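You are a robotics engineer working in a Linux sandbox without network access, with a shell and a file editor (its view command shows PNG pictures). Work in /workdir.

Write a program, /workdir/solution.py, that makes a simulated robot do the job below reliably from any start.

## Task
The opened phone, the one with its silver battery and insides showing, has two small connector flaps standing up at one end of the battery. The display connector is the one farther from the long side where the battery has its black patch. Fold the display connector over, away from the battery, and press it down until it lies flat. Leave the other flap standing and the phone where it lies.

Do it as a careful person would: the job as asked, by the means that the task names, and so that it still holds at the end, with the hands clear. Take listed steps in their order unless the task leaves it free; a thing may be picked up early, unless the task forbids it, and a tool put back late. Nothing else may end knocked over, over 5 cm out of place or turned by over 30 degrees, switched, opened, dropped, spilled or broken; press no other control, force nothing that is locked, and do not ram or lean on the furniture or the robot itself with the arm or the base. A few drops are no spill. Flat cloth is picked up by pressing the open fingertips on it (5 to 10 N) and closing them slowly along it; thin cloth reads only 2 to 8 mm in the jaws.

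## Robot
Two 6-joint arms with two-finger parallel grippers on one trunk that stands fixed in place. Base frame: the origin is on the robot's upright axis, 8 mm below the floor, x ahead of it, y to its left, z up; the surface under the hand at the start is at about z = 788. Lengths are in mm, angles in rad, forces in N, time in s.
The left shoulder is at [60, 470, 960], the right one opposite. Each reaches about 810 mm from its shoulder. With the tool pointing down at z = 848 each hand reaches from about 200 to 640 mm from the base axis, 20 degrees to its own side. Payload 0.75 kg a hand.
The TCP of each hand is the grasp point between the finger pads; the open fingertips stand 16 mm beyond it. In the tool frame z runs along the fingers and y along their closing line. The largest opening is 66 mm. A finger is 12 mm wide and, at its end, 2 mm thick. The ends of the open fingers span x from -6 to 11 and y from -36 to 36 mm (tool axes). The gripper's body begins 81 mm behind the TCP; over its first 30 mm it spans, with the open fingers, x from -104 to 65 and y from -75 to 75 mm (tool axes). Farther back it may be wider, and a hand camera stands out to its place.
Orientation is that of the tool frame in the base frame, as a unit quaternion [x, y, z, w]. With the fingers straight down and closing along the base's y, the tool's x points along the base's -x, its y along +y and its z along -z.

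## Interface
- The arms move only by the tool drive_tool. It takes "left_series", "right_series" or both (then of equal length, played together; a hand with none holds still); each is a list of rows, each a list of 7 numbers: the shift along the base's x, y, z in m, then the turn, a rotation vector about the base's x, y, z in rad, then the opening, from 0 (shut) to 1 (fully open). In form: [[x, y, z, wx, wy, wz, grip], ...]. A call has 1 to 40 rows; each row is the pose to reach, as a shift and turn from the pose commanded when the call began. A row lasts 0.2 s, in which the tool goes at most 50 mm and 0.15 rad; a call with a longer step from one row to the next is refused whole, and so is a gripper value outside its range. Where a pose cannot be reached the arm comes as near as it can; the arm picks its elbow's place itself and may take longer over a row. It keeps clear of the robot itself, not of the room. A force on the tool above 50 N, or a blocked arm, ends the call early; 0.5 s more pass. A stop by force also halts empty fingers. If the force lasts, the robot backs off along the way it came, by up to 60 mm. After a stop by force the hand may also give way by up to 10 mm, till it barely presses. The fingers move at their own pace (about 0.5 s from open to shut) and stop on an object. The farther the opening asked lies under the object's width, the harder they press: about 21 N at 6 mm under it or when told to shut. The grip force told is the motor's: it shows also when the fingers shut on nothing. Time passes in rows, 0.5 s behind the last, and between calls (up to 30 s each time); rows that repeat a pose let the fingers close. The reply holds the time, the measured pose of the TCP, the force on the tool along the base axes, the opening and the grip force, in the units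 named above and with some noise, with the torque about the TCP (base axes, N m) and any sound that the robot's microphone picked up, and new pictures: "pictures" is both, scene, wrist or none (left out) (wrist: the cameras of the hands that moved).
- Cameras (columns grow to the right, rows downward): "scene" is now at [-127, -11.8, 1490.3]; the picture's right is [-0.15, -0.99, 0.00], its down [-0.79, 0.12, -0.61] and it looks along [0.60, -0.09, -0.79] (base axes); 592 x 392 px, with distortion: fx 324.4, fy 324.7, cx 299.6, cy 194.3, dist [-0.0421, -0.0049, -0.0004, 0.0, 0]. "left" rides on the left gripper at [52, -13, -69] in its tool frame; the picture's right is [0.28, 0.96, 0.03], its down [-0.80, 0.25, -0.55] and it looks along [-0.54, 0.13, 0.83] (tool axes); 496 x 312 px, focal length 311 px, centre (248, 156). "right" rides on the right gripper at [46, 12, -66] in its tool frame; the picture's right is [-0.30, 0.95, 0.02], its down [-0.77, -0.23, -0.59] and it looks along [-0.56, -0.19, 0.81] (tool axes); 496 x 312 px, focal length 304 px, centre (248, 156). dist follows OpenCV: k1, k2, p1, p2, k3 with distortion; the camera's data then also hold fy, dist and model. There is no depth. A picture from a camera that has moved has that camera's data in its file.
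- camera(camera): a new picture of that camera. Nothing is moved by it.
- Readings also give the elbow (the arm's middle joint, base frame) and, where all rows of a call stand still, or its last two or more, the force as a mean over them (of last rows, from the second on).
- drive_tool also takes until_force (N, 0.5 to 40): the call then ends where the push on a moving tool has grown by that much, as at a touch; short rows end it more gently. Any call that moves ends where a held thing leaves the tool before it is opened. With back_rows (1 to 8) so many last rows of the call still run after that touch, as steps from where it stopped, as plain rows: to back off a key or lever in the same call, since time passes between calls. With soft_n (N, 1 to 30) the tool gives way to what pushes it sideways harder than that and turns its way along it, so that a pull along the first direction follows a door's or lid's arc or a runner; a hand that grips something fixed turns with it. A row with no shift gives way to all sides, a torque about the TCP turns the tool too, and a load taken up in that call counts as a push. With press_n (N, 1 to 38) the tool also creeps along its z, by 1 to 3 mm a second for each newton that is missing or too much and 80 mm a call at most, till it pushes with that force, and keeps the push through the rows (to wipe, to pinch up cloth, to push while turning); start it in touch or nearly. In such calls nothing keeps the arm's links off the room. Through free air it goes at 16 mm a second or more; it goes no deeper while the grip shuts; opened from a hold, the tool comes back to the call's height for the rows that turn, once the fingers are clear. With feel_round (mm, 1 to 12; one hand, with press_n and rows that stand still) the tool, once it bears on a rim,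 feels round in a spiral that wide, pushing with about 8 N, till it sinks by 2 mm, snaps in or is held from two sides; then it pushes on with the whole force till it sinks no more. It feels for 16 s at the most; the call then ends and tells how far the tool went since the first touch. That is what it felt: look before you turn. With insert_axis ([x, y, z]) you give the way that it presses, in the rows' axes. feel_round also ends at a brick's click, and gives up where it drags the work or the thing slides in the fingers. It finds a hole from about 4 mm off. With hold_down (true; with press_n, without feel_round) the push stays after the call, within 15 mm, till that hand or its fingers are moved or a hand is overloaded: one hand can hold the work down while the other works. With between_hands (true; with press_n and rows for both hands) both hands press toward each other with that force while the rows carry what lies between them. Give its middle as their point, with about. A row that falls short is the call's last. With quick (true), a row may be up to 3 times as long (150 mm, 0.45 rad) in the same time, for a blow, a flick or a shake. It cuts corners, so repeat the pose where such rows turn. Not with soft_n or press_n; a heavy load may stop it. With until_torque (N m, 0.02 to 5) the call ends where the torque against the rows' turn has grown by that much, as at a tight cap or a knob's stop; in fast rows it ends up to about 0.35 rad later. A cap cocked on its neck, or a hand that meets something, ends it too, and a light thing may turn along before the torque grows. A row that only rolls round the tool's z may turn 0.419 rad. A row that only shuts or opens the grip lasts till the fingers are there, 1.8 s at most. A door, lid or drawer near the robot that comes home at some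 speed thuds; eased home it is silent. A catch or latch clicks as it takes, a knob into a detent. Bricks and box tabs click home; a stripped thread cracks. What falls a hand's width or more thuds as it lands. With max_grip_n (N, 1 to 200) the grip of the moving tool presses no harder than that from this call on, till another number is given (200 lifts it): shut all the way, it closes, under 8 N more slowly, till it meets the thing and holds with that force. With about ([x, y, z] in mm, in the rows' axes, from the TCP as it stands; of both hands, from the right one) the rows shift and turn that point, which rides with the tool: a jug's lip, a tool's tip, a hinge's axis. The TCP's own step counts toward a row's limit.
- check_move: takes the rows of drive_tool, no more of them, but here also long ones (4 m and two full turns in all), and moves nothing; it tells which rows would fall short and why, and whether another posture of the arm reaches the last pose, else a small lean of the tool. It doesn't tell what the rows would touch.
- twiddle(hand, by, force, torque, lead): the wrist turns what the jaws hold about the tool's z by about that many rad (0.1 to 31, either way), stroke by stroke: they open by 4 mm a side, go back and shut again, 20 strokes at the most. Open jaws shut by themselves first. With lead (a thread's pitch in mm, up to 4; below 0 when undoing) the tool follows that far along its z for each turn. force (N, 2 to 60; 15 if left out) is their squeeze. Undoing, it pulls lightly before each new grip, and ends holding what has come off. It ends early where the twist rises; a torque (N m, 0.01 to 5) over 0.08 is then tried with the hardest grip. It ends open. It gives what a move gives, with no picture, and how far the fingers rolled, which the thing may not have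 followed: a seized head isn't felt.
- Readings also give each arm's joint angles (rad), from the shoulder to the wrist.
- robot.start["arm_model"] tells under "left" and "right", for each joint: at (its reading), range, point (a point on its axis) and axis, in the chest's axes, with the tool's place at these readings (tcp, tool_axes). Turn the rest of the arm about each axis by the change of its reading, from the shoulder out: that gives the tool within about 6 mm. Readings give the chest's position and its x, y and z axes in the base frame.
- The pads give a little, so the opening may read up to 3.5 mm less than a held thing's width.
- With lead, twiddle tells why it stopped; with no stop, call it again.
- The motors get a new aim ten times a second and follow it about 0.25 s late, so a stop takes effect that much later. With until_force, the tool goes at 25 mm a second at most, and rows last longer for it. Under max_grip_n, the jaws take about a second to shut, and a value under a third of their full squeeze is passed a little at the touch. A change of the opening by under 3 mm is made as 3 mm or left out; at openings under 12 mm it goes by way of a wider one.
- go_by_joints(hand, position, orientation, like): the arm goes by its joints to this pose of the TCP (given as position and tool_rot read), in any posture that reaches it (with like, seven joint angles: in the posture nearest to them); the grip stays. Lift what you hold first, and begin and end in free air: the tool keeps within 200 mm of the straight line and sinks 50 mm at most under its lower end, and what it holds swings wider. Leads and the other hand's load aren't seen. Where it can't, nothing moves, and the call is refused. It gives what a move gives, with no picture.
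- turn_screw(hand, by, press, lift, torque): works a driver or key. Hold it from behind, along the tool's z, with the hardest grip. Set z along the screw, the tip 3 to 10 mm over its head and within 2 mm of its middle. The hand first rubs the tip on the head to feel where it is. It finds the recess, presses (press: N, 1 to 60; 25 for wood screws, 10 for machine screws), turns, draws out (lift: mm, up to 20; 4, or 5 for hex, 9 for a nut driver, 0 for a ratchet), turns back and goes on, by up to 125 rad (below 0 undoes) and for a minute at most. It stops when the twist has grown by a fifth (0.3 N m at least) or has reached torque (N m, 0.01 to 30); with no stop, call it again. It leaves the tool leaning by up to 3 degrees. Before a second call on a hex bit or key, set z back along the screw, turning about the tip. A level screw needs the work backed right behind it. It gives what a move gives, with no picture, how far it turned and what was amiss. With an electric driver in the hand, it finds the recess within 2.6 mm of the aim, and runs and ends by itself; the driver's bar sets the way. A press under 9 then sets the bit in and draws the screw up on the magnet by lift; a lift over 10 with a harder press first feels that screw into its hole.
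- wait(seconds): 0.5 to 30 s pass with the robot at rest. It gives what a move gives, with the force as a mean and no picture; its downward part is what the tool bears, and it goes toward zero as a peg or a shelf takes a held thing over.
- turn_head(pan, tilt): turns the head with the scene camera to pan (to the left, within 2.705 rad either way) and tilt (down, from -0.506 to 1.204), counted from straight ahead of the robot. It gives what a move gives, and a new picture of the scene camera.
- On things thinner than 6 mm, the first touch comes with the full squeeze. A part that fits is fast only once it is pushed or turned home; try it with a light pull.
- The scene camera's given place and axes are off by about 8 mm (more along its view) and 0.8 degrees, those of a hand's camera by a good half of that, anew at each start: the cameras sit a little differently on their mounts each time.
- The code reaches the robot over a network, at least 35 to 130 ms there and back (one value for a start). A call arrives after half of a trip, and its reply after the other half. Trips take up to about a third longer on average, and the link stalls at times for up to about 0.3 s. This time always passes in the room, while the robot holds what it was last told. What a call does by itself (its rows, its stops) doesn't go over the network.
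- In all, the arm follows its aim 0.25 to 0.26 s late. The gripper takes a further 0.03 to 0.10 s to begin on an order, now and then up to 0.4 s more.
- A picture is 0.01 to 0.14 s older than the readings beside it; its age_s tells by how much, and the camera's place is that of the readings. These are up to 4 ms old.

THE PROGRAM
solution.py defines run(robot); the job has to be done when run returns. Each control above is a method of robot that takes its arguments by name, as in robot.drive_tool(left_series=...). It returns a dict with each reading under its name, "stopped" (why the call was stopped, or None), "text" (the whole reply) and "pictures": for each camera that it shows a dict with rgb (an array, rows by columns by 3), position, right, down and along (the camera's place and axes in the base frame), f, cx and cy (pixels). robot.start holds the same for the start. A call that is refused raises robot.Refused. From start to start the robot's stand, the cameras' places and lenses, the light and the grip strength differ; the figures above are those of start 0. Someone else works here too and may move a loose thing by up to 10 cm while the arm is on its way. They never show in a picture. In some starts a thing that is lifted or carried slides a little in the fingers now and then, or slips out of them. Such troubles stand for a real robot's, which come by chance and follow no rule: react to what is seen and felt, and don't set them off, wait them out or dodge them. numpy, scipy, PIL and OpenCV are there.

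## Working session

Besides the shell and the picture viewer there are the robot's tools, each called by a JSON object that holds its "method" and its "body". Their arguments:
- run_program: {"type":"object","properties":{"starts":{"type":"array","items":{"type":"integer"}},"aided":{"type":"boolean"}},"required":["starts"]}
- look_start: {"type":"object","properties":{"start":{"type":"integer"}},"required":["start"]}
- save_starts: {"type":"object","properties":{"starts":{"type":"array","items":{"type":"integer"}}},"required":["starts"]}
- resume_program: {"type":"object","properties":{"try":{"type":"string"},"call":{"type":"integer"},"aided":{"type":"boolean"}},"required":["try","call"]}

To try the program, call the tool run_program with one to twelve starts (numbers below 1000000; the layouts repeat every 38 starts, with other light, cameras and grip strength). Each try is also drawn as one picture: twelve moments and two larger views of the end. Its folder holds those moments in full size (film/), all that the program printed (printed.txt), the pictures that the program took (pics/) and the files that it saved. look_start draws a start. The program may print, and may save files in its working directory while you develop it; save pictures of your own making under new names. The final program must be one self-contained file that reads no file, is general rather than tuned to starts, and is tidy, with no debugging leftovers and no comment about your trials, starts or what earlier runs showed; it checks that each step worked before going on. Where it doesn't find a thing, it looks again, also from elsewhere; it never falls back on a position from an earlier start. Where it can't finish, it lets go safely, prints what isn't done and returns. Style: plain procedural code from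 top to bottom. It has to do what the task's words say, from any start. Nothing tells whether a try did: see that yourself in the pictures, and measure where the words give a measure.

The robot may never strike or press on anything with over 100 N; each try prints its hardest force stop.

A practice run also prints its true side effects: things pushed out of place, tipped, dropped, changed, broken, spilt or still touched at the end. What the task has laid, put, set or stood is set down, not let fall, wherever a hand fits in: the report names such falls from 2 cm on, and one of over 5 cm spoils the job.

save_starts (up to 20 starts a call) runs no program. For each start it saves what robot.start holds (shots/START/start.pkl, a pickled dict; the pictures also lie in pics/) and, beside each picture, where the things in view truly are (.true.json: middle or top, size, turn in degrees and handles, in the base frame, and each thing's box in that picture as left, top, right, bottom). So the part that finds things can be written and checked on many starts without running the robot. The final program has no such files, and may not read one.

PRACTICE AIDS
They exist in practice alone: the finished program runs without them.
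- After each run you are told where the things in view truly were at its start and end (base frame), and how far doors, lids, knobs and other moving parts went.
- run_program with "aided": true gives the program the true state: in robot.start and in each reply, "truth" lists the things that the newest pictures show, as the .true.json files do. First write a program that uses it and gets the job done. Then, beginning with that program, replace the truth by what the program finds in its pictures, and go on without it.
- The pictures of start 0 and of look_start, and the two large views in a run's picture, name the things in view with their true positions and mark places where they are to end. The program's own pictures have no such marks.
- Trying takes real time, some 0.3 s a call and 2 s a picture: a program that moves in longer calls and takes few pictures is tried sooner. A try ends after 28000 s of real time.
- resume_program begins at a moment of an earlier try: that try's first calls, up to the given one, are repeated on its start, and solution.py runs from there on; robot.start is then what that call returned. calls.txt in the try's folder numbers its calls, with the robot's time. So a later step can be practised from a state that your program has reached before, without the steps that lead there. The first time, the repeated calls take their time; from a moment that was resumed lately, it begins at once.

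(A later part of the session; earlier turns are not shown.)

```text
truly, at the end (base frame, mm): display connector middle [435.0, 30.0, 789.0], turned to -0.0 degrees (shut 0.0, open 100.0); battery connector middle [464.0, 21.0, 795.0], turned to 96.0 degrees (shut 0.0, open 100.0); phone power key middle [404.0, 25.0, 788.0], slid to -0.0 (shut 0.0, open 1.0); phone battery middle [439.0, -17.0, 789.0], turned -95.0 degrees; opened phone middle [441.0, 3.0, 787.0], turned -95.0 degrees; phone volume key middle [407.0, 51.0, 788.0], slid to -0.0 (shut 0.0, open 1.0); main board middle [445.0, 52.0, 788.0], turned -93.0 degrees; taped camera module middle [436.0, 206.0, 901.0], turned -3.0 degrees; blue sticker middle [388.0, 212.0, 870.0], turned -3.0 degrees; pry card middle [426.0, 109.0, 784.0], turned -13.0 degrees; board cover middle [537.0, 10.0, 787.0], turned -94.0 degrees; phone back cover middle [538.0, -36.0, 786.0], turned -95.0 degrees; sim tray middle [536.0, -48.0, 787.0], turned -78.0 degrees; silicone repair mat middle [517.0, -69.0, 784.0], turned -93.0 degrees; lens sticker strip middle [484.0, 207.0, 864.0], turned -3.0 degrees; carded battery middle [523.0, 328.0, 946.0], turned -81.0 degrees
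truly, parts that move: display connector turns from 0 (shut) to 100 (open) degrees: 52.5 at the start, -0 to 52.5 on the way, -0 at the end; steel tweezers leg turns from 0 (shut) to 5 (open) degrees: -0 at the start, -0 to -0 on the way, -0 at the end; phone volume key slides from 0 (shut) to 1 (open) mm: -0 at the start, -0 to -0 on the way, -0 at the end; phone power key slides from 0 (shut) to 1 (open) mm: -0 at the start, -0 to -0 on the way, -0 at the end; battery connector turns from 0 (shut) to 100 (open) degrees: 96 at the start, 96 to 96 on the way, 96 at the end
The display connector is seen at 1 degrees, with a click heard.
Done: the display connector is folded over and pressed flat.

start 7622: the program ran to its end; ended at 47 s after 19 calls; force stops 0; side effects: none; picture: runs/027_start7622/film.png
truly, at the start (base frame, mm): display connector middle [401.0, 28.0, 784.0], turned to 57.6 degrees (shut 0.0, open 100.0); taped camera module middle [404.0, 207.0, 890.0], turned -4.0 degrees; blue sticker middle [357.0, 213.0, 860.0], turned -4.0 degrees; lens sticker strip middle [452.0, 206.0, 854.0], turned -4.0 degrees; grey precision screwdriver middle [391.0, -208.0, 782.0], turned -175.0 degrees; steel tweezers middle [431.0, -164.0, 778.0], turned 12.0 degrees; steel tweezers leg middle [432.0, -170.0, 778.0], turned to -0.0 degrees (shut 0.0, open 5.0); grey screwdriver swivel cap middle [445.0, -203.0, 783.0], turned to 0.0 degrees (shut 0.0, open 360.0); pink precision screwdriver middle [415.0, -229.0, 781.0], turned 176.0 degrees; metal spudger middle [439.0, -222.0, 775.0], turned -175.0 degrees; rubber band middle [465.0, -194.0, 775.0]; cleaning toothbrush middle [406.0, -253.0, 783.0], turned -5.0 degrees; green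 display box middle [511.0, 268.0, 881.0], turned -93.0 degrees; pink screwdriver swivel cap middle [473.0, -233.0, 781.0], turned to 0.3 degrees (shut 0.0, open 360.0); flat black brush middle [424.0, -292.0, 784.0], turned 17.0 degrees; pry card middle [394.0, 109.0, 774.0], turned -14.0 degrees
truly, at the end (base frame, mm): display connector middle [402.0, 31.0, 779.0], turned to -0.0 degrees (shut 0.0, open 100.0); taped camera module middle [404.0, 207.0, 890.0], turned -4.0 degrees; blue sticker middle [357.0, 213.0, 860.0], turned -4.0 degrees; battery connector middle [431.0, 22.0, 785.0], turned to 96.0 degrees (shut 0.0, open 100.0); phone power key middle [371.0, 26.0, 778.0], slid to -0.0 (shut 0.0, open 1.0); phone battery middle [405.0, -16.0, 779.0], turned -96.0 degrees; opened phone middle [407.0, 4.0, 777.0], turned -96.0 degrees; phone volume key middle [374.0, 53.0, 778.0], slid to -0.0 (shut 0.0, open 1.0); main board middle [412.0, 53.0, 778.0], turned -94.0 degrees; lens sticker strip middle [452.0, 206.0, 854.0], turned -4.0 degrees; pry card middle [394.0, 109.0, 774.0], turned -14.0 degrees; board cover middle [503.0, 9.0, 776.0], turned -95.0 degrees; phone back cover middle [504.0, -37.0, 775.0], turned -96.0 degrees; sim tray middle [501.0, -48.0, 776.0], turned -79.0 degrees; silicone repair mat middle [482.0, -69.0, 773.0], turned -94.0 degrees; green display box middle [511.0, 268.0, 881.0], turned -93.0 degrees
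truly, parts that move: display connector turns from 0 (shut) to 100 (open) degrees: 57.6 at the start, -0 to 57.6 on the way, -0 at the end; steel tweezers leg turns from 0 (shut) to 5 (open) degrees: -0 at the start, -0 to -0 on the way, -0 at the end; grey screwdriver swivel cap turns from 0 (shut) to 360 (open) degrees: 0 at the start, 0 to 0 on the way, 0 at the end; pink screwdriver swivel cap turns from 0 (shut) to 360 (open) degrees: 0.3 at the start, 0.3 to 0.3 on the way, 0.3 at the end; phone power key slides from 0 (shut) to 1 (open) mm: -0 at the start, -0 to -0 on the way, -0 at the end; battery connector turns from 0 (shut) to 100 (open) degrees: 96 at the start, 96 to 96 on the way, 96 at the end; phone volume key slides from 0 (shut) to 1 (open) mm: -0 at the start, -0 to -0 on the way, -0 at the end
The display connector is seen at 0 degrees, with a click heard.
Done: the display connector is folded over and pressed flat.

start 7623: the program ran to its end; ended at 46 s after 19 calls; force stops 0; side effects: none; picture: runs/027_start7623/film.png
truly, at the start (base frame, mm): display connector middle [448.0, -8.0, 787.0], turned to 47.2 degrees (shut 0.0, open 100.0); taped camera module middle [441.0, 170.0, 894.0], turned -1.0 degrees; blue sticker middle [393.0, 174.0, 864.0], turned -1.0 degrees; lens sticker strip middle [490.0, 172.0, 858.0], turned -1.0 degrees; green display box middle [545.0, 237.0, 892.0], turned -90.0 degrees; carded battery middle [538.0, 295.0, 939.0], turned -124.0 degrees; grey precision screwdriver middle [452.0, -245.0, 786.0], turned -172.0 degrees; steel tweezers middle [489.0, -198.0, 782.0], turned 16.0 degrees; green display box middle [545.0, 238.0, 850.0], turned -90.0 degrees; steel tweezers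 leg middle [490.0, -204.0, 782.0], turned to -0.0 degrees (shut 0.0, open 5.0); soldering iron middle [379.0, -374.0, 849.0], turned -174.0 degrees; pink precision screwdriver middle [477.0, -264.0, 785.0], turned 179.0 degrees; grey screwdriver swivel cap middle [505.0, -237.0, 787.0], turned to 0.0 degrees (shut 0.0, open 360.0); pry card middle [437.0, 72.0, 778.0], turned -11.0 degrees; phone battery middle [454.0, -53.0, 783.0], turned -93.0 degrees; cleaning toothbrush middle [469.0, -289.0, 787.0], turned -2.0 degrees
truly, at the end (base frame, mm): display connector middle [449.0, -6.0, 783.0], turned to -0.0 degrees (shut 0.0, open 100.0); taped camera module middle [441.0, 170.0, 894.0], turned -1.0 degrees; blue sticker middle [393.0, 174.0, 864.0], turned -1.0 degrees; battery connector middle [478.0, -14.0, 789.0], turned to 96.0 degrees (shut 0.0, open 100.0); phone power key middle [418.0, -13.0, 782.0], slid to -0.0 (shut 0.0, open 1.0); phone battery middle [454.0, -53.0, 783.0], turned -93.0 degrees; opened phone middle [455.0, -33.0, 781.0], turned -93.0 degrees; phone volume key middle [420.0, 14.0, 782.0], slid to -0.0 (shut 0.0, open 1.0); main board middle [458.0, 16.0, 782.0], turned -91.0 degrees; pry card middle [437.0, 72.0, 778.0], turned -11.0 degrees; lens sticker strip middle [490.0, 172.0, 858.0], turned -1.0 degrees; board cover middle [551.0, -22.0, 780.0], turned -92.0 degrees; phone back cover middle [555.0, -68.0, 779.0], turned -92.0 degrees; sim tray middle [553.0, -79.0, 780.0], turned -76.0 degrees; silicone repair mat middle [535.0, -101.0, 777.0], turned -91.0 degrees; green display box middle [545.0, 237.0, 892.0], turned -90.0 degrees
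truly, parts that move: display connector turns from 0 (shut) to 100 (open) degrees: 47.2 at the start, -0 to 47.2 on the way, -0 at the end; steel tweezers leg turns from 0 (shut) to 5 (open) degrees: -0 at the start, -0 to -0 on the way, -0 at the end; grey screwdriver swivel cap turns from 0 (shut) to 360 (open) degrees: 0 at the start, 0 to 0 on the way, 0 at the end; phone power key slides from 0 (shut) to 1 (open) mm: -0 at the start, -0 to -0 on the way, -0 at the end; battery connector turns from 0 (shut) to 100 (open) degrees: 96 at the start, 96 to 96 on the way, 96 at the end; phone volume key slides from 0 (shut) to 1 (open) mm: -0 at the start, -0 to -0 on the way, -0 at the end
The display connector is seen at 0 degrees, with a click heard.
Done: the display connector is folded over and pressed flat.

start 7624: the program ran to its end; ended at 44 s after 18 calls; force stops 0; side effects: none; picture: runs/027_start7624/film.png
truly, at the start (base frame, mm): display connector middle [419.0, 56.0, 794.0], turned to 81.3 degrees (shut 0.0, open 100.0); taped camera module middle [393.0, 235.0, 900.0], turned 5.0 degrees; blue sticker middle [345.0, 234.0, 870.0], turned 5.0 degrees; lens sticker strip middle [441.0, 243.0, 864.0], turned 5.0 degrees; green display box middle [489.0, 313.0, 892.0], turned -84.0 degrees; carded battery middle [474.0, 385.0, 945.0], turned -56.0 degrees; green display box middle [489.0, 314.0, 852.0], turned -84.0 degrees; pry card middle [399.0, 137.0, 784.0], turned -5.0 degrees; soldering iron middle [390.0, -313.0, 854.0], turned -167.0 degrees; grey precision screwdriver middle [448.0, -176.0, 792.0], turned -165.0 degrees; steel tweezers middle [480.0, -126.0, 788.0], turned 22.0 degrees; green display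 box middle [489.0, 314.0, 813.0], turned -85.0 degrees; screen protector pack middle [510.0, 207.0, 794.0], turned -83.0 degrees; phone volume key middle [388.0, 77.0, 788.0], slid to -0.0 (shut 0.0, open 1.0); main board middle [426.0, 84.0, 788.0], turned -85.0 degrees; steel tweezers leg middle [482.0, -132.0, 788.0], turned to -0.0 degrees (shut 0.0, open 5.0)
truly, at the end (base frame, mm): display connector middle [419.0, 61.0, 788.0], turned to -0.0 degrees (shut 0.0, open 100.0); taped camera module middle [393.0, 235.0, 900.0], turned 5.0 degrees; battery connector middle [449.0, 56.0, 795.0], turned to 96.0 degrees (shut 0.0, open 100.0); blue sticker middle [345.0, 234.0, 870.0], turned 5.0 degrees; phone power key middle [390.0, 51.0, 788.0], slid to -0.0 (shut 0.0, open 1.0); phone battery middle [430.0, 15.0, 788.0], turned -87.0 degrees; opened phone middle [429.0, 35.0, 786.0], turned -87.0 degrees; phone volume key middle [388.0, 78.0, 788.0], slid to -0.0 (shut 0.0, open 1.0); main board middle [426.0, 84.0, 788.0], turned -85.0 degrees; lens sticker strip middle [441.0, 243.0, 864.0], turned 5.0 degrees; pry card middle [399.0, 137.0, 784.0], turned -5.0 degrees; board cover middle [523.0, 56.0, 786.0], turned -86.0 degrees; phone back cover middle [531.0, 11.0, 785.0], turned -86.0 degrees; sim tray middle [530.0, -1.0, 786.0], turned -70.0 degrees; silicone repair mat middle [515.0, -25.0, 783.0], turned -85.0 degrees; green display box middle [489.0, 313.0, 892.0], turned -84.0 degrees
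truly, parts that move: display connector turns from 0 (shut) to 100 (open) degrees: 81.3 at the start, -0 to 81.3 on the way, -0 at the end; phone volume key slides from 0 (shut) to 1 (open) mm: -0 at the start, -0 to -0 on the way, -0 at the end; steel tweezers leg turns from 0 (shut) to 5 (open) degrees: -0 at the start, -0 to -0 on the way, -0 at the end; phone power key slides from 0 (shut) to 1 (open) mm: -0 at the start, -0 to -0 on the way, -0 at the end; battery connector turns from 0 (shut) to 100 (open) degrees: 96 at the start, 96 to 96 on the way, 96 at the end
The display connector is seen at 2 degrees, with a click heard.
Done: the display connector is folded over and pressed flat.

start 7626: the program ran to its end; ended at 46 s after 19 calls; force stops 0; side effects: none; picture: runs/027_start7626/film.png
truly, at the start (base frame, mm): blue sticker middle [414.0, 167.0, 868.0], turned 1.0 degrees; taped camera module middle [462.0, 164.0, 898.0], turned 1.0 degrees; steel tweezers middle [519.0, -203.0, 786.0], turned 17.0 degrees; grey precision screwdriver middle [483.0, -250.0, 790.0], turned -170.0 degrees; steel tweezers leg middle [520.0, -209.0, 786.0], turned to -0.0 degrees (shut 0.0, open 5.0); phone battery middle [480.0, -58.0, 787.0], turned -91.0 degrees; opened phone middle [481.0, -38.0, 784.0], turned -91.0 degrees; phone power key middle [444.0, -19.0, 786.0], slid to -0.0 (shut 0.0, open 1.0); soldering iron middle [413.0, -381.0, 852.0], turned -172.0 degrees; pink precision screwdriver middle [508.0, -269.0, 789.0], turned -180.0 degrees; grey screwdriver swivel cap middle [536.0, -241.0, 791.0], turned to 0.0 degrees (shut 0.0, open 360.0); cleaning toothbrush middle [500.0, -294.0, 790.0], turned -1.0 degrees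; metal spudger middle [531.0, -260.0, 783.0], turned -171.0 degrees; phone volume key middle [444.0, 8.0, 786.0], slid to -0.0 (shut 0.0, open 1.0); rubber band middle [555.0, -230.0, 783.0]; shield cover middle [424.0, -348.0, 779.0], turned -89.0 degrees
truly, at the end (base frame, mm): display connector middle [474.0, -12.0, 787.0], turned to -0.0 degrees (shut 0.0, open 100.0); phone power key middle [444.0, -19.0, 786.0], slid to -0.0 (shut 0.0, open 1.0); phone battery middle [481.0, -58.0, 787.0], turned -91.0 degrees; phone volume key middle [444.0, 8.0, 786.0], slid to -0.0 (shut 0.0, open 1.0); opened phone middle [481.0, -38.0, 784.0], turned -91.0 degrees; main board middle [482.0, 11.0, 786.0], turned -90.0 degrees; pry card middle [460.0, 66.0, 782.0], turned -9.0 degrees; board cover middle [577.0, -25.0, 784.0], turned -90.0 degrees; taped camera module middle [462.0, 164.0, 898.0], turned 1.0 degrees; phone back cover middle [581.0, -71.0, 783.0], turned -91.0 degrees; sim tray middle [579.0, -82.0, 784.0], turned -74.0 degrees; silicone repair mat middle [562.0, -105.0, 781.0], turned -89.0 degrees; blue sticker middle [414.0, 167.0, 868.0], turned 1.0 degrees; lens sticker strip middle [510.0, 168.0, 862.0], turned 1.0 degrees; wooden-handled pry stick middle [603.0, 81.0, 786.0], turned -2.0 degrees; phone middle frame middle [621.0, -103.0, 795.0], turned -91.0 degrees
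truly, parts that move: steel tweezers leg turns from 0 (shut) to 5 (open) degrees: -0 at the start, -0 to -0 on the way, -0 at the end; phone power key slides from 0 (shut) to 1 (open) mm: -0 at the start, -0 to -0 on the way, -0 at the end; grey screwdriver swivel cap turns from 0 (shut) to 360 (open) degrees: 0 at the start, 0 to 0 on the way, 0 at the end; phone volume key slides from 0 (shut) to 1 (open) mm: -0 at the start, -0 to -0 on the way, -0 at the end; display connector turns from 0 (shut) to 100 (open) degrees: 89.6 at the start, -0 to 89.6 on the way, -0 at the end; battery connector turns from 0 (shut) to 100 (open) degrees: 96 at the start, 96 to 96 on the way, 96 at the end
The display connector is seen at 2 degrees, with a click heard.
Done: the display connector is folded over and pressed flat.

start 7628: the program ran to its end; ended at 47 s after 20 calls; force stops 0; side effects: none; picture: runs/027_start7628/film.png
truly, at the start (base frame, mm): display connector middle [406.0, 42.0, 789.0], turned to 45.1 degrees (shut 0.0, open 100.0); taped camera module middle [382.0, 218.0, 897.0], turned 5.0 degrees; blue sticker middle [333.0, 217.0, 866.0], turned 5.0 degrees; lens sticker strip middle [429.0, 225.0, 860.0], turned 5.0 degrees; green display box middle [477.0, 295.0, 892.0], turned -84.0 degrees; carded battery middle [464.0, 350.0, 942.0], turned -33.0 degrees; steel tweezers middle [466.0, -144.0, 784.0], turned 21.0 degrees; grey precision screwdriver middle [433.0, -194.0, 788.0], turned -166.0 degrees; steel tweezers leg middle [468.0, -150.0, 784.0], turned to -0.0 degrees (shut 0.0, open 5.0); grey screwdriver swivel cap middle [486.0, -180.0, 789.0], turned to 0.0 degrees (shut 0.0, open 360.0); pink precision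 screwdriver middle [460.0, -210.0, 787.0], turned -175.0 degrees; green display box middle [477.0, 296.0, 851.0], turned -85.0 degrees; metal spudger middle [482.0, -200.0, 781.0], turned -166.0 degrees; cleaning toothbrush middle [455.0, -236.0, 789.0], turned 4.0 degrees; rubber band middle [504.0, -168.0, 781.0]; soldering iron middle [374.0, -329.0, 851.0], turned -168.0 degrees
truly, at the end (base frame, mm): display connector middle [406.0, 44.0, 785.0], turned to -0.0 degrees (shut 0.0, open 100.0); taped camera module middle [382.0, 218.0, 897.0], turned 5.0 degrees; battery connector middle [436.0, 39.0, 791.0], turned to 96.0 degrees (shut 0.0, open 100.0); blue sticker middle [333.0, 217.0, 866.0], turned 5.0 degrees; phone power key middle [377.0, 34.0, 784.0], slid to -0.0 (shut 0.0, open 1.0); phone battery middle [417.0, -2.0, 785.0], turned -87.0 degrees; phone volume key middle [375.0, 61.0, 784.0], slid to -0.0 (shut 0.0, open 1.0); opened phone middle [416.0, 18.0, 783.0], turned -87.0 degrees; main board middle [413.0, 67.0, 784.0], turned -85.0 degrees; lens sticker strip middle [429.0, 225.0, 860.0], turned 5.0 degrees; pry card middle [386.0, 120.0, 780.0], turned -5.0 degrees; green display box middle [477.0, 295.0, 892.0], turned -84.0 degrees; board cover middle [510.0, 39.0, 783.0], turned -86.0 degrees; carded battery middle [464.0, 350.0, 942.0], turned -33.0 degrees; phone back cover middle [518.0, -7.0, 782.0], turned -87.0 degrees; sim tray middle [517.0, -19.0, 783.0], turned -70.0 degrees
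truly, parts that move: display connector turns from 0 (shut) to 100 (open) degrees: 45.1 at the start, -0 to 45.1 on the way, -0 at the end; steel tweezers leg turns from 0 (shut) to 5 (open) degrees: -0 at the start, -0 to -0 on the way, -0 at the end; grey screwdriver swivel cap turns from 0 (shut) to 360 (open) degrees: 0 at the start, 0 to 0 on the way, 0 at the end; phone power key slides from 0 (shut) to 1 (open) mm: -0 at the start, -0 to -0 on the way, -0 at the end; battery connector turns from 0 (shut) to 100 (open) degrees: 96 at the start, 96 to 96 on the way, 96 at the end; phone volume key slides from 0 (shut) to 1 (open) mm: -0 at the start, -0 to -0 on the way, -0 at the end
The display connector is seen at 2 degrees, with a click heard.
Done: the display connector is folded over and pressed flat.

start 7629: the program ran to its end; ended at 46 s after 19 calls; force stops 0; side effects: none; picture: runs/027_start7629/film.png
truly, at the start (base frame, mm): display connector middle [402.0, -51.0, 787.0], turned to 48.9 degrees (shut 0.0, open 100.0); taped camera module middle [406.0, 127.0, 894.0], turned -4.0 degrees; blue sticker middle [358.0, 134.0, 864.0], turned -4.0 degrees; lens sticker strip middle [454.0, 127.0, 858.0], turned -4.0 degrees; pry card middle [395.0, 30.0, 778.0], turned -14.0 degrees; green display box middle [513.0, 188.0, 886.0], turned -94.0 degrees; phone volume key middle [375.0, -27.0, 782.0], slid to -0.0 (shut 0.0, open 1.0); green display box middle [513.0, 189.0, 846.0], turned -94.0 degrees; steel tweezers middle [432.0, -243.0, 782.0], turned 12.0 degrees; carded battery middle [509.0, 258.0, 939.0], turned -60.0 degrees; main board middle [413.0, -27.0, 782.0], turned -94.0 degrees; steel tweezers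 leg middle [432.0, -249.0, 782.0], turned to -0.0 degrees (shut 0.0, open 5.0); phone battery middle [405.0, -96.0, 783.0], turned -96.0 degrees; phone power key middle [372.0, -54.0, 782.0], slid to -0.0 (shut 0.0, open 1.0); grey precision screwdriver middle [392.0, -288.0, 786.0], turned -175.0 degrees; opened phone middle [408.0, -76.0, 780.0], turned -96.0 degrees
truly, at the end (base frame, mm): display connector middle [402.0, -49.0, 782.0], turned to -0.0 degrees (shut 0.0, open 100.0); taped camera module middle [406.0, 127.0, 894.0], turned -4.0 degrees; blue sticker middle [358.0, 134.0, 864.0], turned -4.0 degrees; battery connector middle [432.0, -59.0, 789.0], turned to 96.0 degrees (shut 0.0, open 100.0); phone power key middle [372.0, -54.0, 782.0], slid to -0.0 (shut 0.0, open 1.0); phone battery middle [405.0, -96.0, 783.0], turned -96.0 degrees; opened phone middle [408.0, -76.0, 780.0], turned -96.0 degrees; main board middle [413.0, -27.0, 782.0], turned -94.0 degrees; phone volume key middle [375.0, -27.0, 782.0], slid to -0.0 (shut 0.0, open 1.0); lens sticker strip middle [454.0, 127.0, 858.0], turned -4.0 degrees; pry card middle [395.0, 30.0, 778.0], turned -14.0 degrees; board cover middle [504.0, -71.0, 780.0], turned -95.0 degrees; phone back cover middle [505.0, -117.0, 779.0], turned -96.0 degrees; sim tray middle [502.0, -128.0, 780.0], turned -79.0 degrees; silicone repair mat middle [483.0, -149.0, 777.0], turned -94.0 degrees; wooden-handled pry stick middle [539.0, 33.0, 782.0], turned -6.0 degrees
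truly, parts that move: display connector turns from 0 (shut) to 100 (open) degrees: 48.9 at the start, -0 to 48.9 on the way, -0 at the end; phone volume key slides from 0 (shut) to 1 (open) mm: -0 at the start, -0 to -0 on the way, -0 at the end; steel tweezers leg turns from 0 (shut) to 5 (open) degrees: -0 at the start, -0 to -0 on the way, -0 at the end; phone power key slides from 0 (shut) to 1 (open) mm: -0 at the start, -0 to -0 on the way, -0 at the end; battery connector turns from 0 (shut) to 100 (open) degrees: 96 at the start, 96 to 96 on the way, 96 at the end
The display connector is seen at 0 degrees, with a click heard.
Done: the display connector is folded over and pressed flat.

start 7630: the program ran to its end; ended at 49 s after 20 calls; force stops 0; side effects: none; picture: runs/027_start7630/film.png
truly, at the start (base frame, mm): display connector middle [391.0, 16.0, 785.0], turned to 72.8 degrees (shut 0.0, open 100.0); taped camera module middle [395.0, 196.0, 890.0], turned -4.0 degrees; blue sticker middle [347.0, 203.0, 860.0], turned -4.0 degrees; lens sticker strip middle [443.0, 196.0, 854.0], turned -4.0 degrees; green display box middle [502.0, 257.0, 883.0], turned -93.0 degrees; carded battery middle [487.0, 313.0, 935.0], turned -56.0 degrees; green display box middle [502.0, 258.0, 843.0], turned -94.0 degrees; pry card middle [384.0, 99.0, 774.0], turned -14.0 degrees; green display box middle [502.0, 259.0, 803.0], turned -94.0 degrees; screen protector pack middle [505.0, 149.0, 784.0], turned -93.0 degrees; display box middle [492.0, 266.0, 777.0], turned -94.0 degrees; steel tweezers middle [421.0, -174.0, 778.0], turned 12.0 degrees; grey precision screwdriver middle [382.0, -218.0, 782.0], turned -175.0 degrees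; phone volume key middle [364.0, 42.0, 778.0], slid to -0.0 (shut 0.0, open 1.0); main board middle [402.0, 42.0, 778.0], turned -94.0 degrees; steel tweezers leg middle [422.0, -180.0, 778.0], turned to -0.0 degrees (shut 0.0, open 5.0)
truly, at the end (base frame, mm): display connector middle [392.0, 20.0, 779.0], turned to -0.0 degrees (shut 0.0, open 100.0); taped camera module middle [395.0, 196.0, 890.0], turned -4.0 degrees; blue sticker middle [347.0, 203.0, 860.0], turned -4.0 degrees; lens sticker strip middle [443.0, 196.0, 854.0], turned -4.0 degrees; battery connector middle [421.0, 11.0, 785.0], turned to 96.0 degrees (shut 0.0, open 100.0); phone power key middle [361.0, 15.0, 778.0], slid to -0.0 (shut 0.0, open 1.0); phone battery middle [395.0, -27.0, 779.0], turned -96.0 degrees; phone volume key middle [364.0, 42.0, 778.0], slid to -0.0 (shut 0.0, open 1.0); opened phone middle [397.0, -7.0, 777.0], turned -96.0 degrees; main board middle [402.0, 42.0, 778.0], turned -94.0 degrees; green display box middle [502.0, 257.0, 883.0], turned -93.0 degrees; carded battery middle [487.0, 313.0, 935.0], turned -56.0 degrees; pry card middle [384.0, 99.0, 774.0], turned -14.0 degrees; board cover middle [493.0, -1.0, 776.0], turned -95.0 degrees; green display box middle [502.0, 258.0, 843.0], turned -94.0 degrees; phone back cover middle [494.0, -48.0, 775.0], turned -96.0 degrees
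truly, parts that move: display connector turns from 0 (shut) to 100 (open) degrees: 72.8 at the start, -0 to 72.8 on the way, -0 at the end; phone volume key slides from 0 (shut) to 1 (open) mm: -0 at the start, -0 to -0 on the way, -0 at the end; steel tweezers leg turns from 0 (shut) to 5 (open) degrees: -0 at the start, -0 to -0 on the way, -0 at the end; phone power key slides from 0 (shut) to 1 (open) mm: -0 at the start, -0 to -0 on the way, -0 at the end; battery connector turns from 0 (shut) to 100 (open) degrees: 96 at the start, 96 to 96 on the way, 96 at the end
The display connector is seen at 0 degrees, with a click heard.
Done: the display connector is folded over and pressed flat.

start 7631: the program ran to its end; ended at 48 s after 20 calls; force stops 0; side effects: none; picture: runs/027_start7631/film.png
truly, at the start (base frame, mm): display connector middle [433.0, -27.0, 790.0], turned to 55.7 degrees (shut 0.0, open 100.0); taped camera module middle [429.0, 152.0, 897.0], turned -1.0 degrees; blue sticker middle [381.0, 156.0, 866.0], turned -1.0 degrees; steel tweezers middle [471.0, -217.0, 784.0], turned 15.0 degrees; grey precision screwdriver middle [433.0, -263.0, 788.0], turned -172.0 degrees; steel tweezers leg middle [472.0, -223.0, 784.0], turned to -0.0 degrees (shut 0.0, open 5.0); phone battery middle [439.0, -71.0, 785.0], turned -93.0 degrees; grey screwdriver swivel cap middle [487.0, -256.0, 789.0], turned to 0.0 degrees (shut 0.0, open 360.0); pink precision screwdriver middle [458.0, -283.0, 787.0], turned 178.0 degrees; opened phone middle [440.0, -51.0, 783.0], turned -93.0 degrees; lens sticker strip middle [477.0, 154.0, 860.0], turned -1.0 degrees; phone power key middle [403.0, -30.0, 784.0], slid to -0.0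 (shut 0.0, open 1.0); metal spudger middle [481.0, -275.0, 781.0], turned -173.0 degrees; rubber band middle [506.0, -245.0, 781.0]; cleaning toothbrush middle [450.0, -307.0, 789.0], turned -3.0 degrees; battery connector middle [463.0, -32.0, 791.0], turned to 96.0 degrees (shut 0.0, open 100.0)
truly, at the end (base frame, mm): display connector middle [433.0, -24.0, 785.0], turned to -0.0 degrees (shut 0.0, open 100.0); battery connector middle [463.0, -33.0, 791.0], turned to 96.0 degrees (shut 0.0, open 100.0); phone power key middle [403.0, -30.0, 784.0], slid to -0.0 (shut 0.0, open 1.0); phone volume key middle [404.0, -4.0, 784.0], slid to -0.0 (shut 0.0, open 1.0); phone battery middle [438.0, -71.0, 785.0], turned -93.0 degrees; opened phone middle [440.0, -51.0, 783.0], turned -93.0 degrees; main board middle [443.0, -2.0, 784.0], turned -92.0 degrees; pry card middle [422.0, 54.0, 780.0], turned -11.0 degrees; taped camera module middle [429.0, 152.0, 897.0], turned -1.0 degrees; blue sticker middle [381.0, 156.0, 866.0], turned -1.0 degrees; board cover middle [536.0, -41.0, 783.0], turned -93.0 degrees; phone back cover middle [539.0, -87.0, 782.0], turned -93.0 degrees; sim tray middle [536.0, -99.0, 783.0], turned -77.0 degrees; silicone repair mat middle [519.0, -121.0, 780.0], turned -91.0 degrees; lens sticker strip middle [477.0, 154.0, 860.0], turned -1.0 degrees; wooden-handled pry stick middle [566.0, 64.0, 784.0], turned -4.0 degrees
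truly, parts that move: display connector turns from 0 (shut) to 100 (open) degrees: 55.7 at the start, -0 to 55.7 on the way, -0 at the end; steel tweezers leg turns from 0 (shut) to 5 (open) degrees: -0 at the start, -0 to -0 on the way, -0 at the end; grey screwdriver swivel cap turns from 0 (shut) to 360 (open) degrees: 0 at the start, 0 to 0 on the way, 0 at the end; phone power key slides from 0 (shut) to 1 (open) mm: -0 at the start, -0 to -0 on the way, -0 at the end; battery connector turns from 0 (shut) to 100 (open) degrees: 96 at the start, 96 to 96 on the way, 96 at the end; phone volume key slides from 0 (shut) to 1 (open) mm: -0 at the start, -0 to -0 on the way, -0 at the end
The display connector is seen at 2 degrees, with a click heard.
Done: the display connector is folded over and pressed flat.
```

```bash
cd /workdir && cat > cordm.py <<'E'
from PIL import Image
import glob, numpy as np, sys, cv2
for run in sorted(sum([glob.glob('runs/'+a) for a in sys.argv[1:]],[])):
    fs=sorted(glob.glob(f'{run}/film/*'))
    seen=set(); out=[]; box=None; ref=None
    for f in fs[1:]:
        t=f.split('_')[-1]
        if t in seen: continue
        seen.add(t)
        c=np.array(Image.open(f).convert('RGB')).astype(float)
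        y=(c[...,0]+c[...,1])/2-c[...,2]
        m=(y>55)&(c[...,1]>0.68*c[...,0])&(c[...,1]<0.95*c[...,0])&(c[...,2]<0.35*c[...,0])
        if box is None:
            n,lab,st,cen=cv2.connectedComponentsWithStats(m.astype(np.uint8))
            k=[i for i in range(1,n) if st[i,4]>20 and cen[i,0]>300]
            if not k: break
            i=max(k,key=lambda i:st[i,1]+st[i,3])
            box=cv2.dilate((lab==i).astype(np.uint8),np.ones((5,5)))>0
            ref=c
        out.append(f"{t[:-4]}:{np.abs(c-ref)[box].mean():.1f}")
    print(run[5:],*out)
E
python cordm.py '027*' '016*' '026*' '025*'; cat runs/027_start7616/calls.txt | tail -9
```

```text
016_start5023 9s:0.0 14s:0.9 21s:1.2 27s:1.4 33s:1.7 39s:2.3 46s:1.6 49s:8.9
016_start5024 9s:0.0 14s:0.6 20s:0.8 26s:0.7 32s:0.7 38s:1.3 44s:2.6 47s:10.3
016_start5031 9s:0.0 14s:1.2 21s:0.7 27s:1.4 32s:1.0 39s:0.7 42s:12.0
016_start5032 10s:0.0 16s:1.4 22s:1.5 28s:1.6 34s:1.8 40s:12.7 48s:12.5
016_start5033 9s:0.0 14s:1.1 21s:1.1 27s:1.3 33s:1.5 40s:1.2 45s:1.0
016_start5035 9s:0.0 15s:0.8 21s:0.8 27s:0.8 33s:1.0 39s:0.8 46s:0.5
025_start5032 28s:0.0 34s:9.4 43s:9.5
026_start5032 28s:0.0 34s:9.4 45s:9.7
027_start7603 10s:0.0 15s:1.4 22s:1.5 28s:1.7 34s:2.3 40s:2.2 47s:1.6
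027_start7616 9s:0.0 14s:0.6 21s:1.1 27s:0.8 33s:1.2 39s:1.9 47s:16.4
027_start7620 9s:0.0 15s:1.6 21s:2.4 27s:2.8 33s:3.2 39s:3.9 46s:4.4
027_start7621 9s:0.0 15s:2.7 21s:2.2 27s:3.2 33s:2.9 39s:2.9 46s:1.8 49s:11.5
027_start7622 8s:0.0 14s:1.2 21s:2.6 27s:3.4 33s:2.7 39s:2.6 47s:1.8
027_start7623 9s:0.0 14s:0.7 21s:0.9 27s:1.1 33s:1.0 39s:1.0 46s:0.6
027_start7624 9s:0.0 14s:0.8 21s:1.0 27s:1.2 32s:2.7 39s:1.3 44s:1.1
027_start7626 8s:0.0 14s:0.1 21s:0.2 27s:0.2 33s:0.2 39s:0.2 46s:0.3
027_start7628
027_start7629 9s:0.0 15s:0.6 21s:1.2 27s:1.6 32s:1.7 38s:1.9 46s:1.6
027_start7630 9s:0.0 14s:2.2 21s:2.2 28s:2.5 33s:2.2 39s:2.0 46s:1.7 49s:13.8
027_start7631 9s:0.0 14s:0.7 21s:0.8 27s:1.6 33s:0.9 38s:2.1 45s:1.8 48s:9.3
11 29.5 s drive_tool
12 31.4 s drive_tool
13 33.3 s drive_tool
14 35.2 s drive_tool
15 37.1 s drive_tool
16 39.4 s drive_tool
17 41.8 s drive_tool
18 43.8 s drive_tool
19 47.0 s drive_tool
```

View /workdir/runs/027_start7616/film.png

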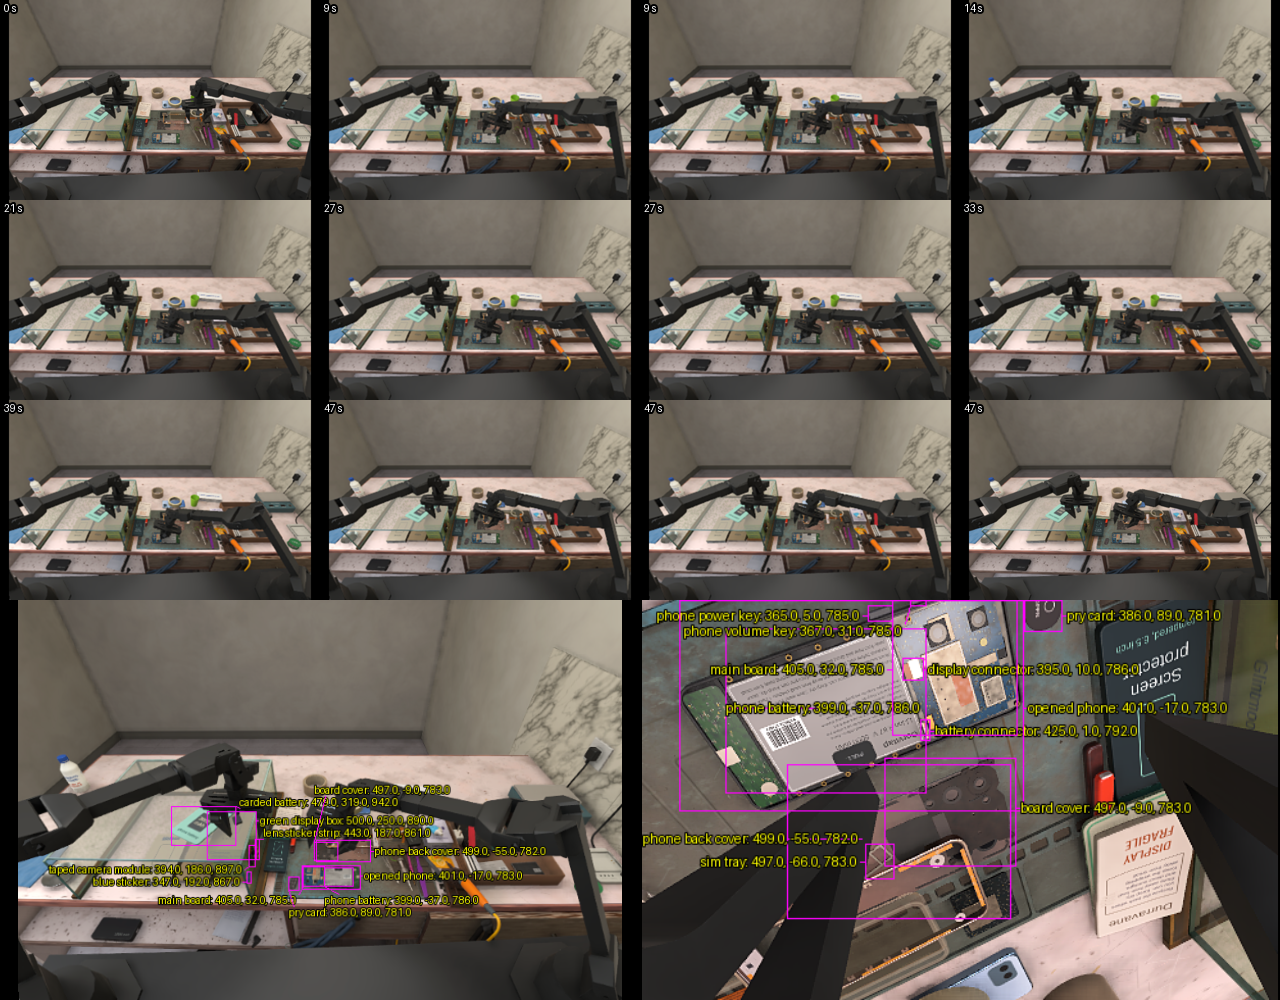

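```bash
cd /workdir && cat > solution.py <<'E'
def run(robot):
    robot.turn_head(pan=-0.7, tilt=1.0)
    for k in range(6):
        robot.wait(seconds=9)
        robot.camera(camera="scene")
E
```

```text
(no output)
```

{"method": "resume_program", "body": {"try": "027_start7616", "call": 19, "aided": true}}

```text
start 7616: the program ran to its end; ended at 107 s after 13 calls; force stops 0; side effects: iron cord is still touched; picture: runs/028_start7616/film.png
truly, at the start (base frame, mm): display connector middle [395.0, 7.0, 791.0], turned to 59.5 degrees (shut 0.0, open 100.0); taped camera module middle [394.0, 186.0, 897.0], turned -3.0 degrees; blue sticker middle [347.0, 192.0, 867.0], turned -3.0 degrees; lens sticker strip middle [443.0, 187.0, 861.0], turned -3.0 degrees; green display box middle [500.0, 250.0, 890.0], turned -92.0 degrees; carded battery middle [479.0, 319.0, 942.0], turned -120.0 degrees; steel tweezers middle [429.0, -183.0, 785.0], turned 14.0 degrees; grey precision screwdriver middle [390.0, -228.0, 789.0], turned -174.0 degrees; steel tweezers leg middle [430.0, -189.0, 785.0], turned to -0.0 degrees (shut 0.0, open 5.0); grey screwdriver swivel cap middle [444.0, -222.0, 790.0], turned to 0.0 degrees (shut 0.0, open 360.0); pink precision screwdriver middle [415.0, -249.0, 788.0], turned 177.0 degrees; rubber band middle [464.0, -212.0, 782.0]; metal spudger middle [438.0, -241.0, 782.0], turned -174.0 degrees; green display box middle [500.0, 251.0, 850.0], turned -92.0 degrees; cleaning toothbrush middle [406.0, -273.0, 789.0], turned -4.0 degrees; pink screwdriver swivel cap middle [473.0, -252.0, 788.0], turned to 0.1 degrees (shut 0.0, open 360.0)
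truly, at the end (base frame, mm): display connector middle [395.0, 10.0, 786.0], turned to -0.0 degrees (shut 0.0, open 100.0); taped camera module middle [394.0, 186.0, 897.0], turned -3.0 degrees; blue sticker middle [347.0, 192.0, 867.0], turned -3.0 degrees; battery connector middle [425.0, 1.0, 792.0], turned to 96.0 degrees (shut 0.0, open 100.0); phone power key middle [365.0, 5.0, 785.0], slid to -0.0 (shut 0.0, open 1.0); phone battery middle [399.0, -37.0, 786.0], turned -95.0 degrees; opened phone middle [401.0, -17.0, 783.0], turned -95.0 degrees; main board middle [405.0, 32.0, 785.0], turned -93.0 degrees; lens sticker strip middle [443.0, 187.0, 861.0], turned -3.0 degrees; pry card middle [386.0, 89.0, 781.0], turned -13.0 degrees; green display box middle [500.0, 250.0, 890.0], turned -92.0 degrees; carded battery middle [479.0, 319.0, 942.0], turned -120.0 degrees; board cover middle [497.0, -9.0, 783.0], turned -94.0 degrees; phone back cover middle [499.0, -55.0, 782.0], turned -94.0 degrees; sim tray middle [497.0, -66.0, 783.0], turned -78.0 degrees; silicone repair mat middle [478.0, -88.0, 780.0], turned -93.0 degrees
truly, parts that move: display connector turns from 0 (shut) to 100 (open) degrees: 59.5 at the start, -0 to 59.5 on the way, -0 at the end; steel tweezers leg turns from 0 (shut) to 5 (open) degrees: -0 at the start, -0 to -0 on the way, -0 at the end; grey screwdriver swivel cap turns from 0 (shut) to 360 (open) degrees: 0 at the start, 0 to 0 on the way, 0 at the end; pink screwdriver swivel cap turns from 0 (shut) to 360 (open) degrees: 0.1 at the start, 0.1 to 0.1 on the way, 0.1 at the end; battery connector turns from 0 (shut) to 100 (open) degrees: 96 at the start, 96 to 96 on the way, 96 at the end; phone power key slides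 from 0 (shut) to 1 (open) mm: -0 at the start, -0 to -0 on the way, -0 at the end; phone volume key slides from 0 (shut) to 1 (open) mm: -0 at the start, -0 to -0 on the way, -0 at the end
```

```bash
cd /workdir && cat core.py main2.py > solution.py; python - <<'E'
from PIL import Image
import glob, numpy as np, json
fs=sorted(glob.glob('runs/028_start7616/pics/*scene.png'))
print(fs)
c=json.load(open(fs[-1][:-4]+'.json'))
p=np.array([190,-365,880])-c['position']
u=c['f']*(p@c['right'])/(p@c['along'])+c['cx']; v=c['f']*(p@c['down'])/(p@c['along'])+c['cy']
u,v=int(u),int(v)
out=Image.new('RGB',(320*4,320*2))
for i,f in enumerate(fs[:8]):
    out.paste(Image.open(f).crop((u-40,v-40,u+40,v+40)).resize((320,320),Image.LANCZOS),(320*(i%4),320*(i//4)))
out.save('v/cord4.png')
E
```

```text
['runs/028_start7616/pics/028_scene.png', 'runs/028_start7616/pics/031_scene.png', 'runs/028_start7616/pics/034_scene.png', 'runs/028_start7616/pics/037_scene.png', 'runs/028_start7616/pics/040_scene.png', 'runs/028_start7616/pics/043_scene.png', 'runs/028_start7616/pics/046_scene.png']
```

View /workdir/v/cord4.png

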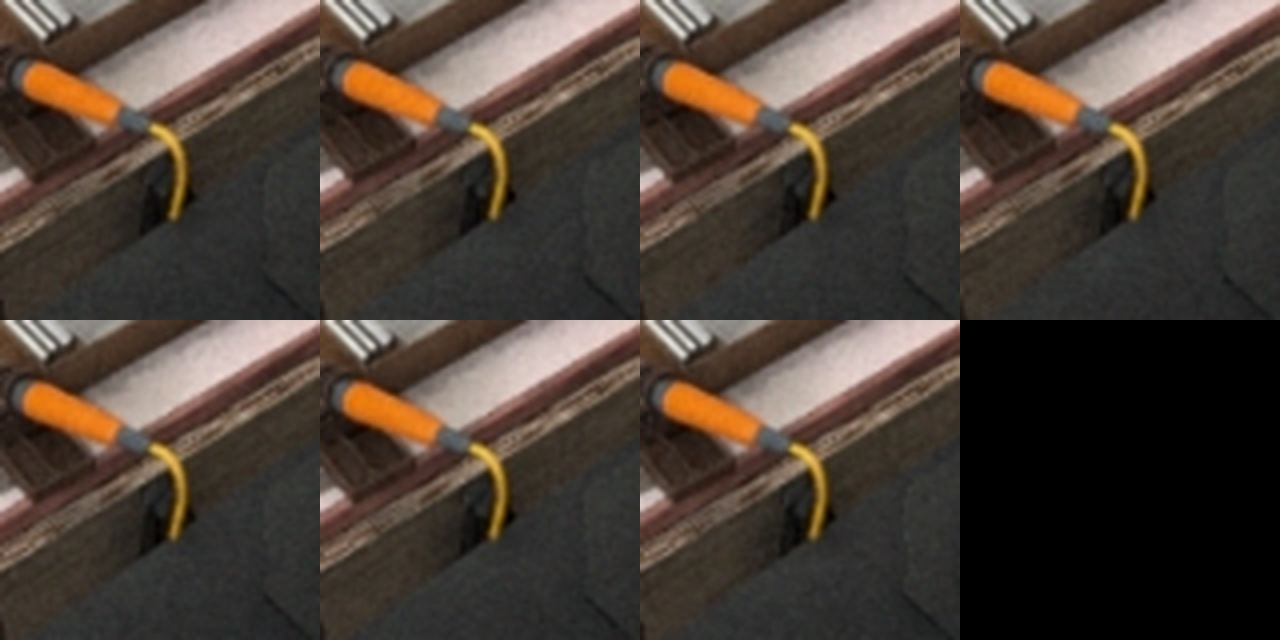

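```bash
cd /workdir && cat > solution.py <<'E'
import numpy as np
def run(robot):
    def cord(pic):
        c = pic["rgb"].astype(float)
        p = np.array([190,-365,880]) - pic["position"]
        u = int(pic['f']*(p@pic['right'])/(p@pic['along'])+pic['cx']); v = int(pic['f']*(p@pic['down'])/(p@pic['along'])+pic['cy'])
        c = c[v-8:v+25, u-25:u+20]
        w = np.clip(c[...,1]-c[...,2]-35, 0, None)
        rr, cc = np.indices(w.shape)
        return round((w*cc).sum()/w.sum(),2), round((w*rr).sum()/w.sum(),2)
    for k in range(10):
        r = robot.drive_tool(right_series=[[0,0,0.0001*j*(1 if k<4 else 3),0,0,0,0] for j in range(1,11)], pictures="scene")
        print(r["time"], r["right_position"], r["right_contact_force"], cord(r["pictures"]["scene"]))
E
```

```text
(no output)
```

{"method": "resume_program", "body": {"try": "016_start5032", "call": 15, "aided": true}}

```text
start 5032: the program ran to its end; ended at 64 s after 10 calls; force stops 0; side effects: battery is still touched; picture: runs/029_start5032/film.png
truly, at the start (base frame, mm): display connector middle [395.0, 7.0, 791.0], turned to 59.5 degrees (shut 0.0, open 100.0); taped camera module middle [394.0, 186.0, 897.0], turned -3.0 degrees; lens sticker strip middle [443.0, 187.0, 861.0], turned -3.0 degrees; carded battery middle [479.0, 319.0, 942.0], turned -120.0 degrees; green display box middle [500.0, 250.0, 890.0], turned -92.0 degrees; green display box middle [500.0, 251.0, 850.0], turned -92.0 degrees; green display box middle [501.0, 251.0, 810.0], turned -93.0 degrees; pry card middle [386.0, 89.0, 781.0], turned -13.0 degrees; display box middle [490.0, 258.0, 784.0], turned -93.0 degrees; screen protector pack middle [506.0, 142.0, 791.0], turned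 -91.0 degrees; phone volume key middle [367.0, 31.0, 785.0], slid to -0.0 (shut 0.0, open 1.0); main board middle [405.0, 32.0, 785.0], turned -93.0 degrees; wooden-handled pry stick middle [530.0, 96.0, 785.0], turned -5.0 degrees; phone power key middle [365.0, 5.0, 785.0], slid to -0.0 (shut 0.0, open 1.0); flux pen middle [544.0, 96.0, 792.0], turned -4.0 degrees; battery connector middle [425.0, 1.0, 792.0], turned to 96.0 degrees (shut 0.0, open 100.0)
truly, at the end (base frame, mm): display connector middle [395.0, 10.0, 786.0], turned to -0.0 degrees (shut 0.0, open 100.0); opened phone middle [401.0, -17.0, 783.0], turned -95.0 degrees; battery connector middle [424.0, 1.0, 792.0], turned to 96.0 degrees (shut 0.0, open 100.0); phone power key middle [364.0, 4.0, 785.0], slid to -0.0 (shut 0.0, open 1.0); main board middle [405.0, 32.0, 785.0], turned -93.0 degrees; phone battery middle [399.0, -37.0, 786.0], turned -95.0 degrees; phone volume key middle [367.0, 31.0, 785.0], slid to -0.0 (shut 0.0, open 1.0); pry card middle [386.0, 89.0, 781.0], turned -13.0 degrees; taped camera module middle [394.0, 186.0, 897.0], turned -3.0 degrees; board cover middle [497.0, -9.0, 783.0], turned -94.0 degrees; phone back cover middle [499.0, -55.0, 782.0], turned -94.0 degrees; silicone repair mat middle [478.0, -88.0, 780.0], turned -93.0 degrees; lens sticker strip middle [443.0, 187.0, 861.0], turned -3.0 degrees; wooden-handled pry stick middle [530.0, 96.0, 785.0], turned -5.0 degrees; carded battery middle [479.0, 319.0, 942.0], turned -120.0 degrees; green display box middle [500.0, 250.0, 890.0], turned -92.0 degrees
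truly, parts that move: display connector turns from 0 (shut) to 100 (open) degrees: 59.5 at the start, -0 to 59.5 on the way, -0 at the end; phone volume key slides from 0 (shut) to 1 (open) mm: -0 at the start, -0 to -0 on the way, -0 at the end; phone power key slides from 0 (shut) to 1 (open) mm: -0 at the start, -0 to -0 on the way, -0 at the end; battery connector turns from 0 (shut) to 100 (open) degrees: 96 at the start, 96 to 96 on the way, 96 at the end
40.7 [397.1, 6.9, 801.8] [-0.7, -3.3, 5.8] (np.float64(20.49), np.float64(8.87))
43.3 [397.1, 6.9, 801.8] [-3.3, -3.9, 6.4] (np.float64(20.5), np.float64(8.86))
46.0 [397.2, 6.9, 801.8] [-2.4, -4.3, 5.7] (np.float64(20.49), np.float64(8.86))
48.6 [397.2, 6.8, 801.7] [-9.8, -11.8, 4.4] (np.float64(20.53), np.float64(8.82))
51.2 [397.1, 6.7, 801.8] [-1.6, -1.9, 1.9] (np.float64(20.51), np.float64(8.85))
53.8 [396.7, 6.2, 801.7] [-4.1, -4.1, 0.6] (np.float64(20.63), np.float64(8.68))
56.5 [396.4, 5.4, 801.8] [0.3, -0.5, -0.4] (np.float64(20.57), np.float64(8.72))
59.1 [395.6, 4.9, 801.7] [1.0, 0.5, -2.0] (np.float64(20.58), np.float64(8.73))
61.7 [394.8, 3.4, 801.5] [0.3, 0.7, -4.1] (np.float64(20.52), np.float64(8.83))
64.3 [393.6, 2.1, 800.8] [-3.7, -5.0, -5.5] (np.float64(20.62), np.float64(8.67))
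```

```bash
cd /workdir && cat > solution.py <<'E'
import numpy as np
def run(robot):
    def cord(pic):
        c = pic["rgb"].astype(float)
        p = np.array([190,-365,880]) - pic["position"]
        u = int(pic['f']*(p@pic['right'])/(p@pic['along'])+pic['cx']); v = int(pic['f']*(p@pic['down'])/(p@pic['along'])+pic['cy'])
        c = c[v-8:v+25, u-25:u+20]
        w = np.clip(c[...,1]-c[...,2]-35, 0, None)
        rr, cc = np.indices(w.shape)
        return float(round((w*cc).sum()/w.sum(),2)), float(round((w*rr).sum()/w.sum(),2))
    for k in range(6):
        r = robot.drive_tool(right_series=[[0,0,0.001*j,0,0,0,0] for j in range(1,11)], pictures="scene")
        print(r["time"], r["right_position"], r["right_contact_force"], cord(r["pictures"]["scene"]))
E
```

```text
(no output)
```

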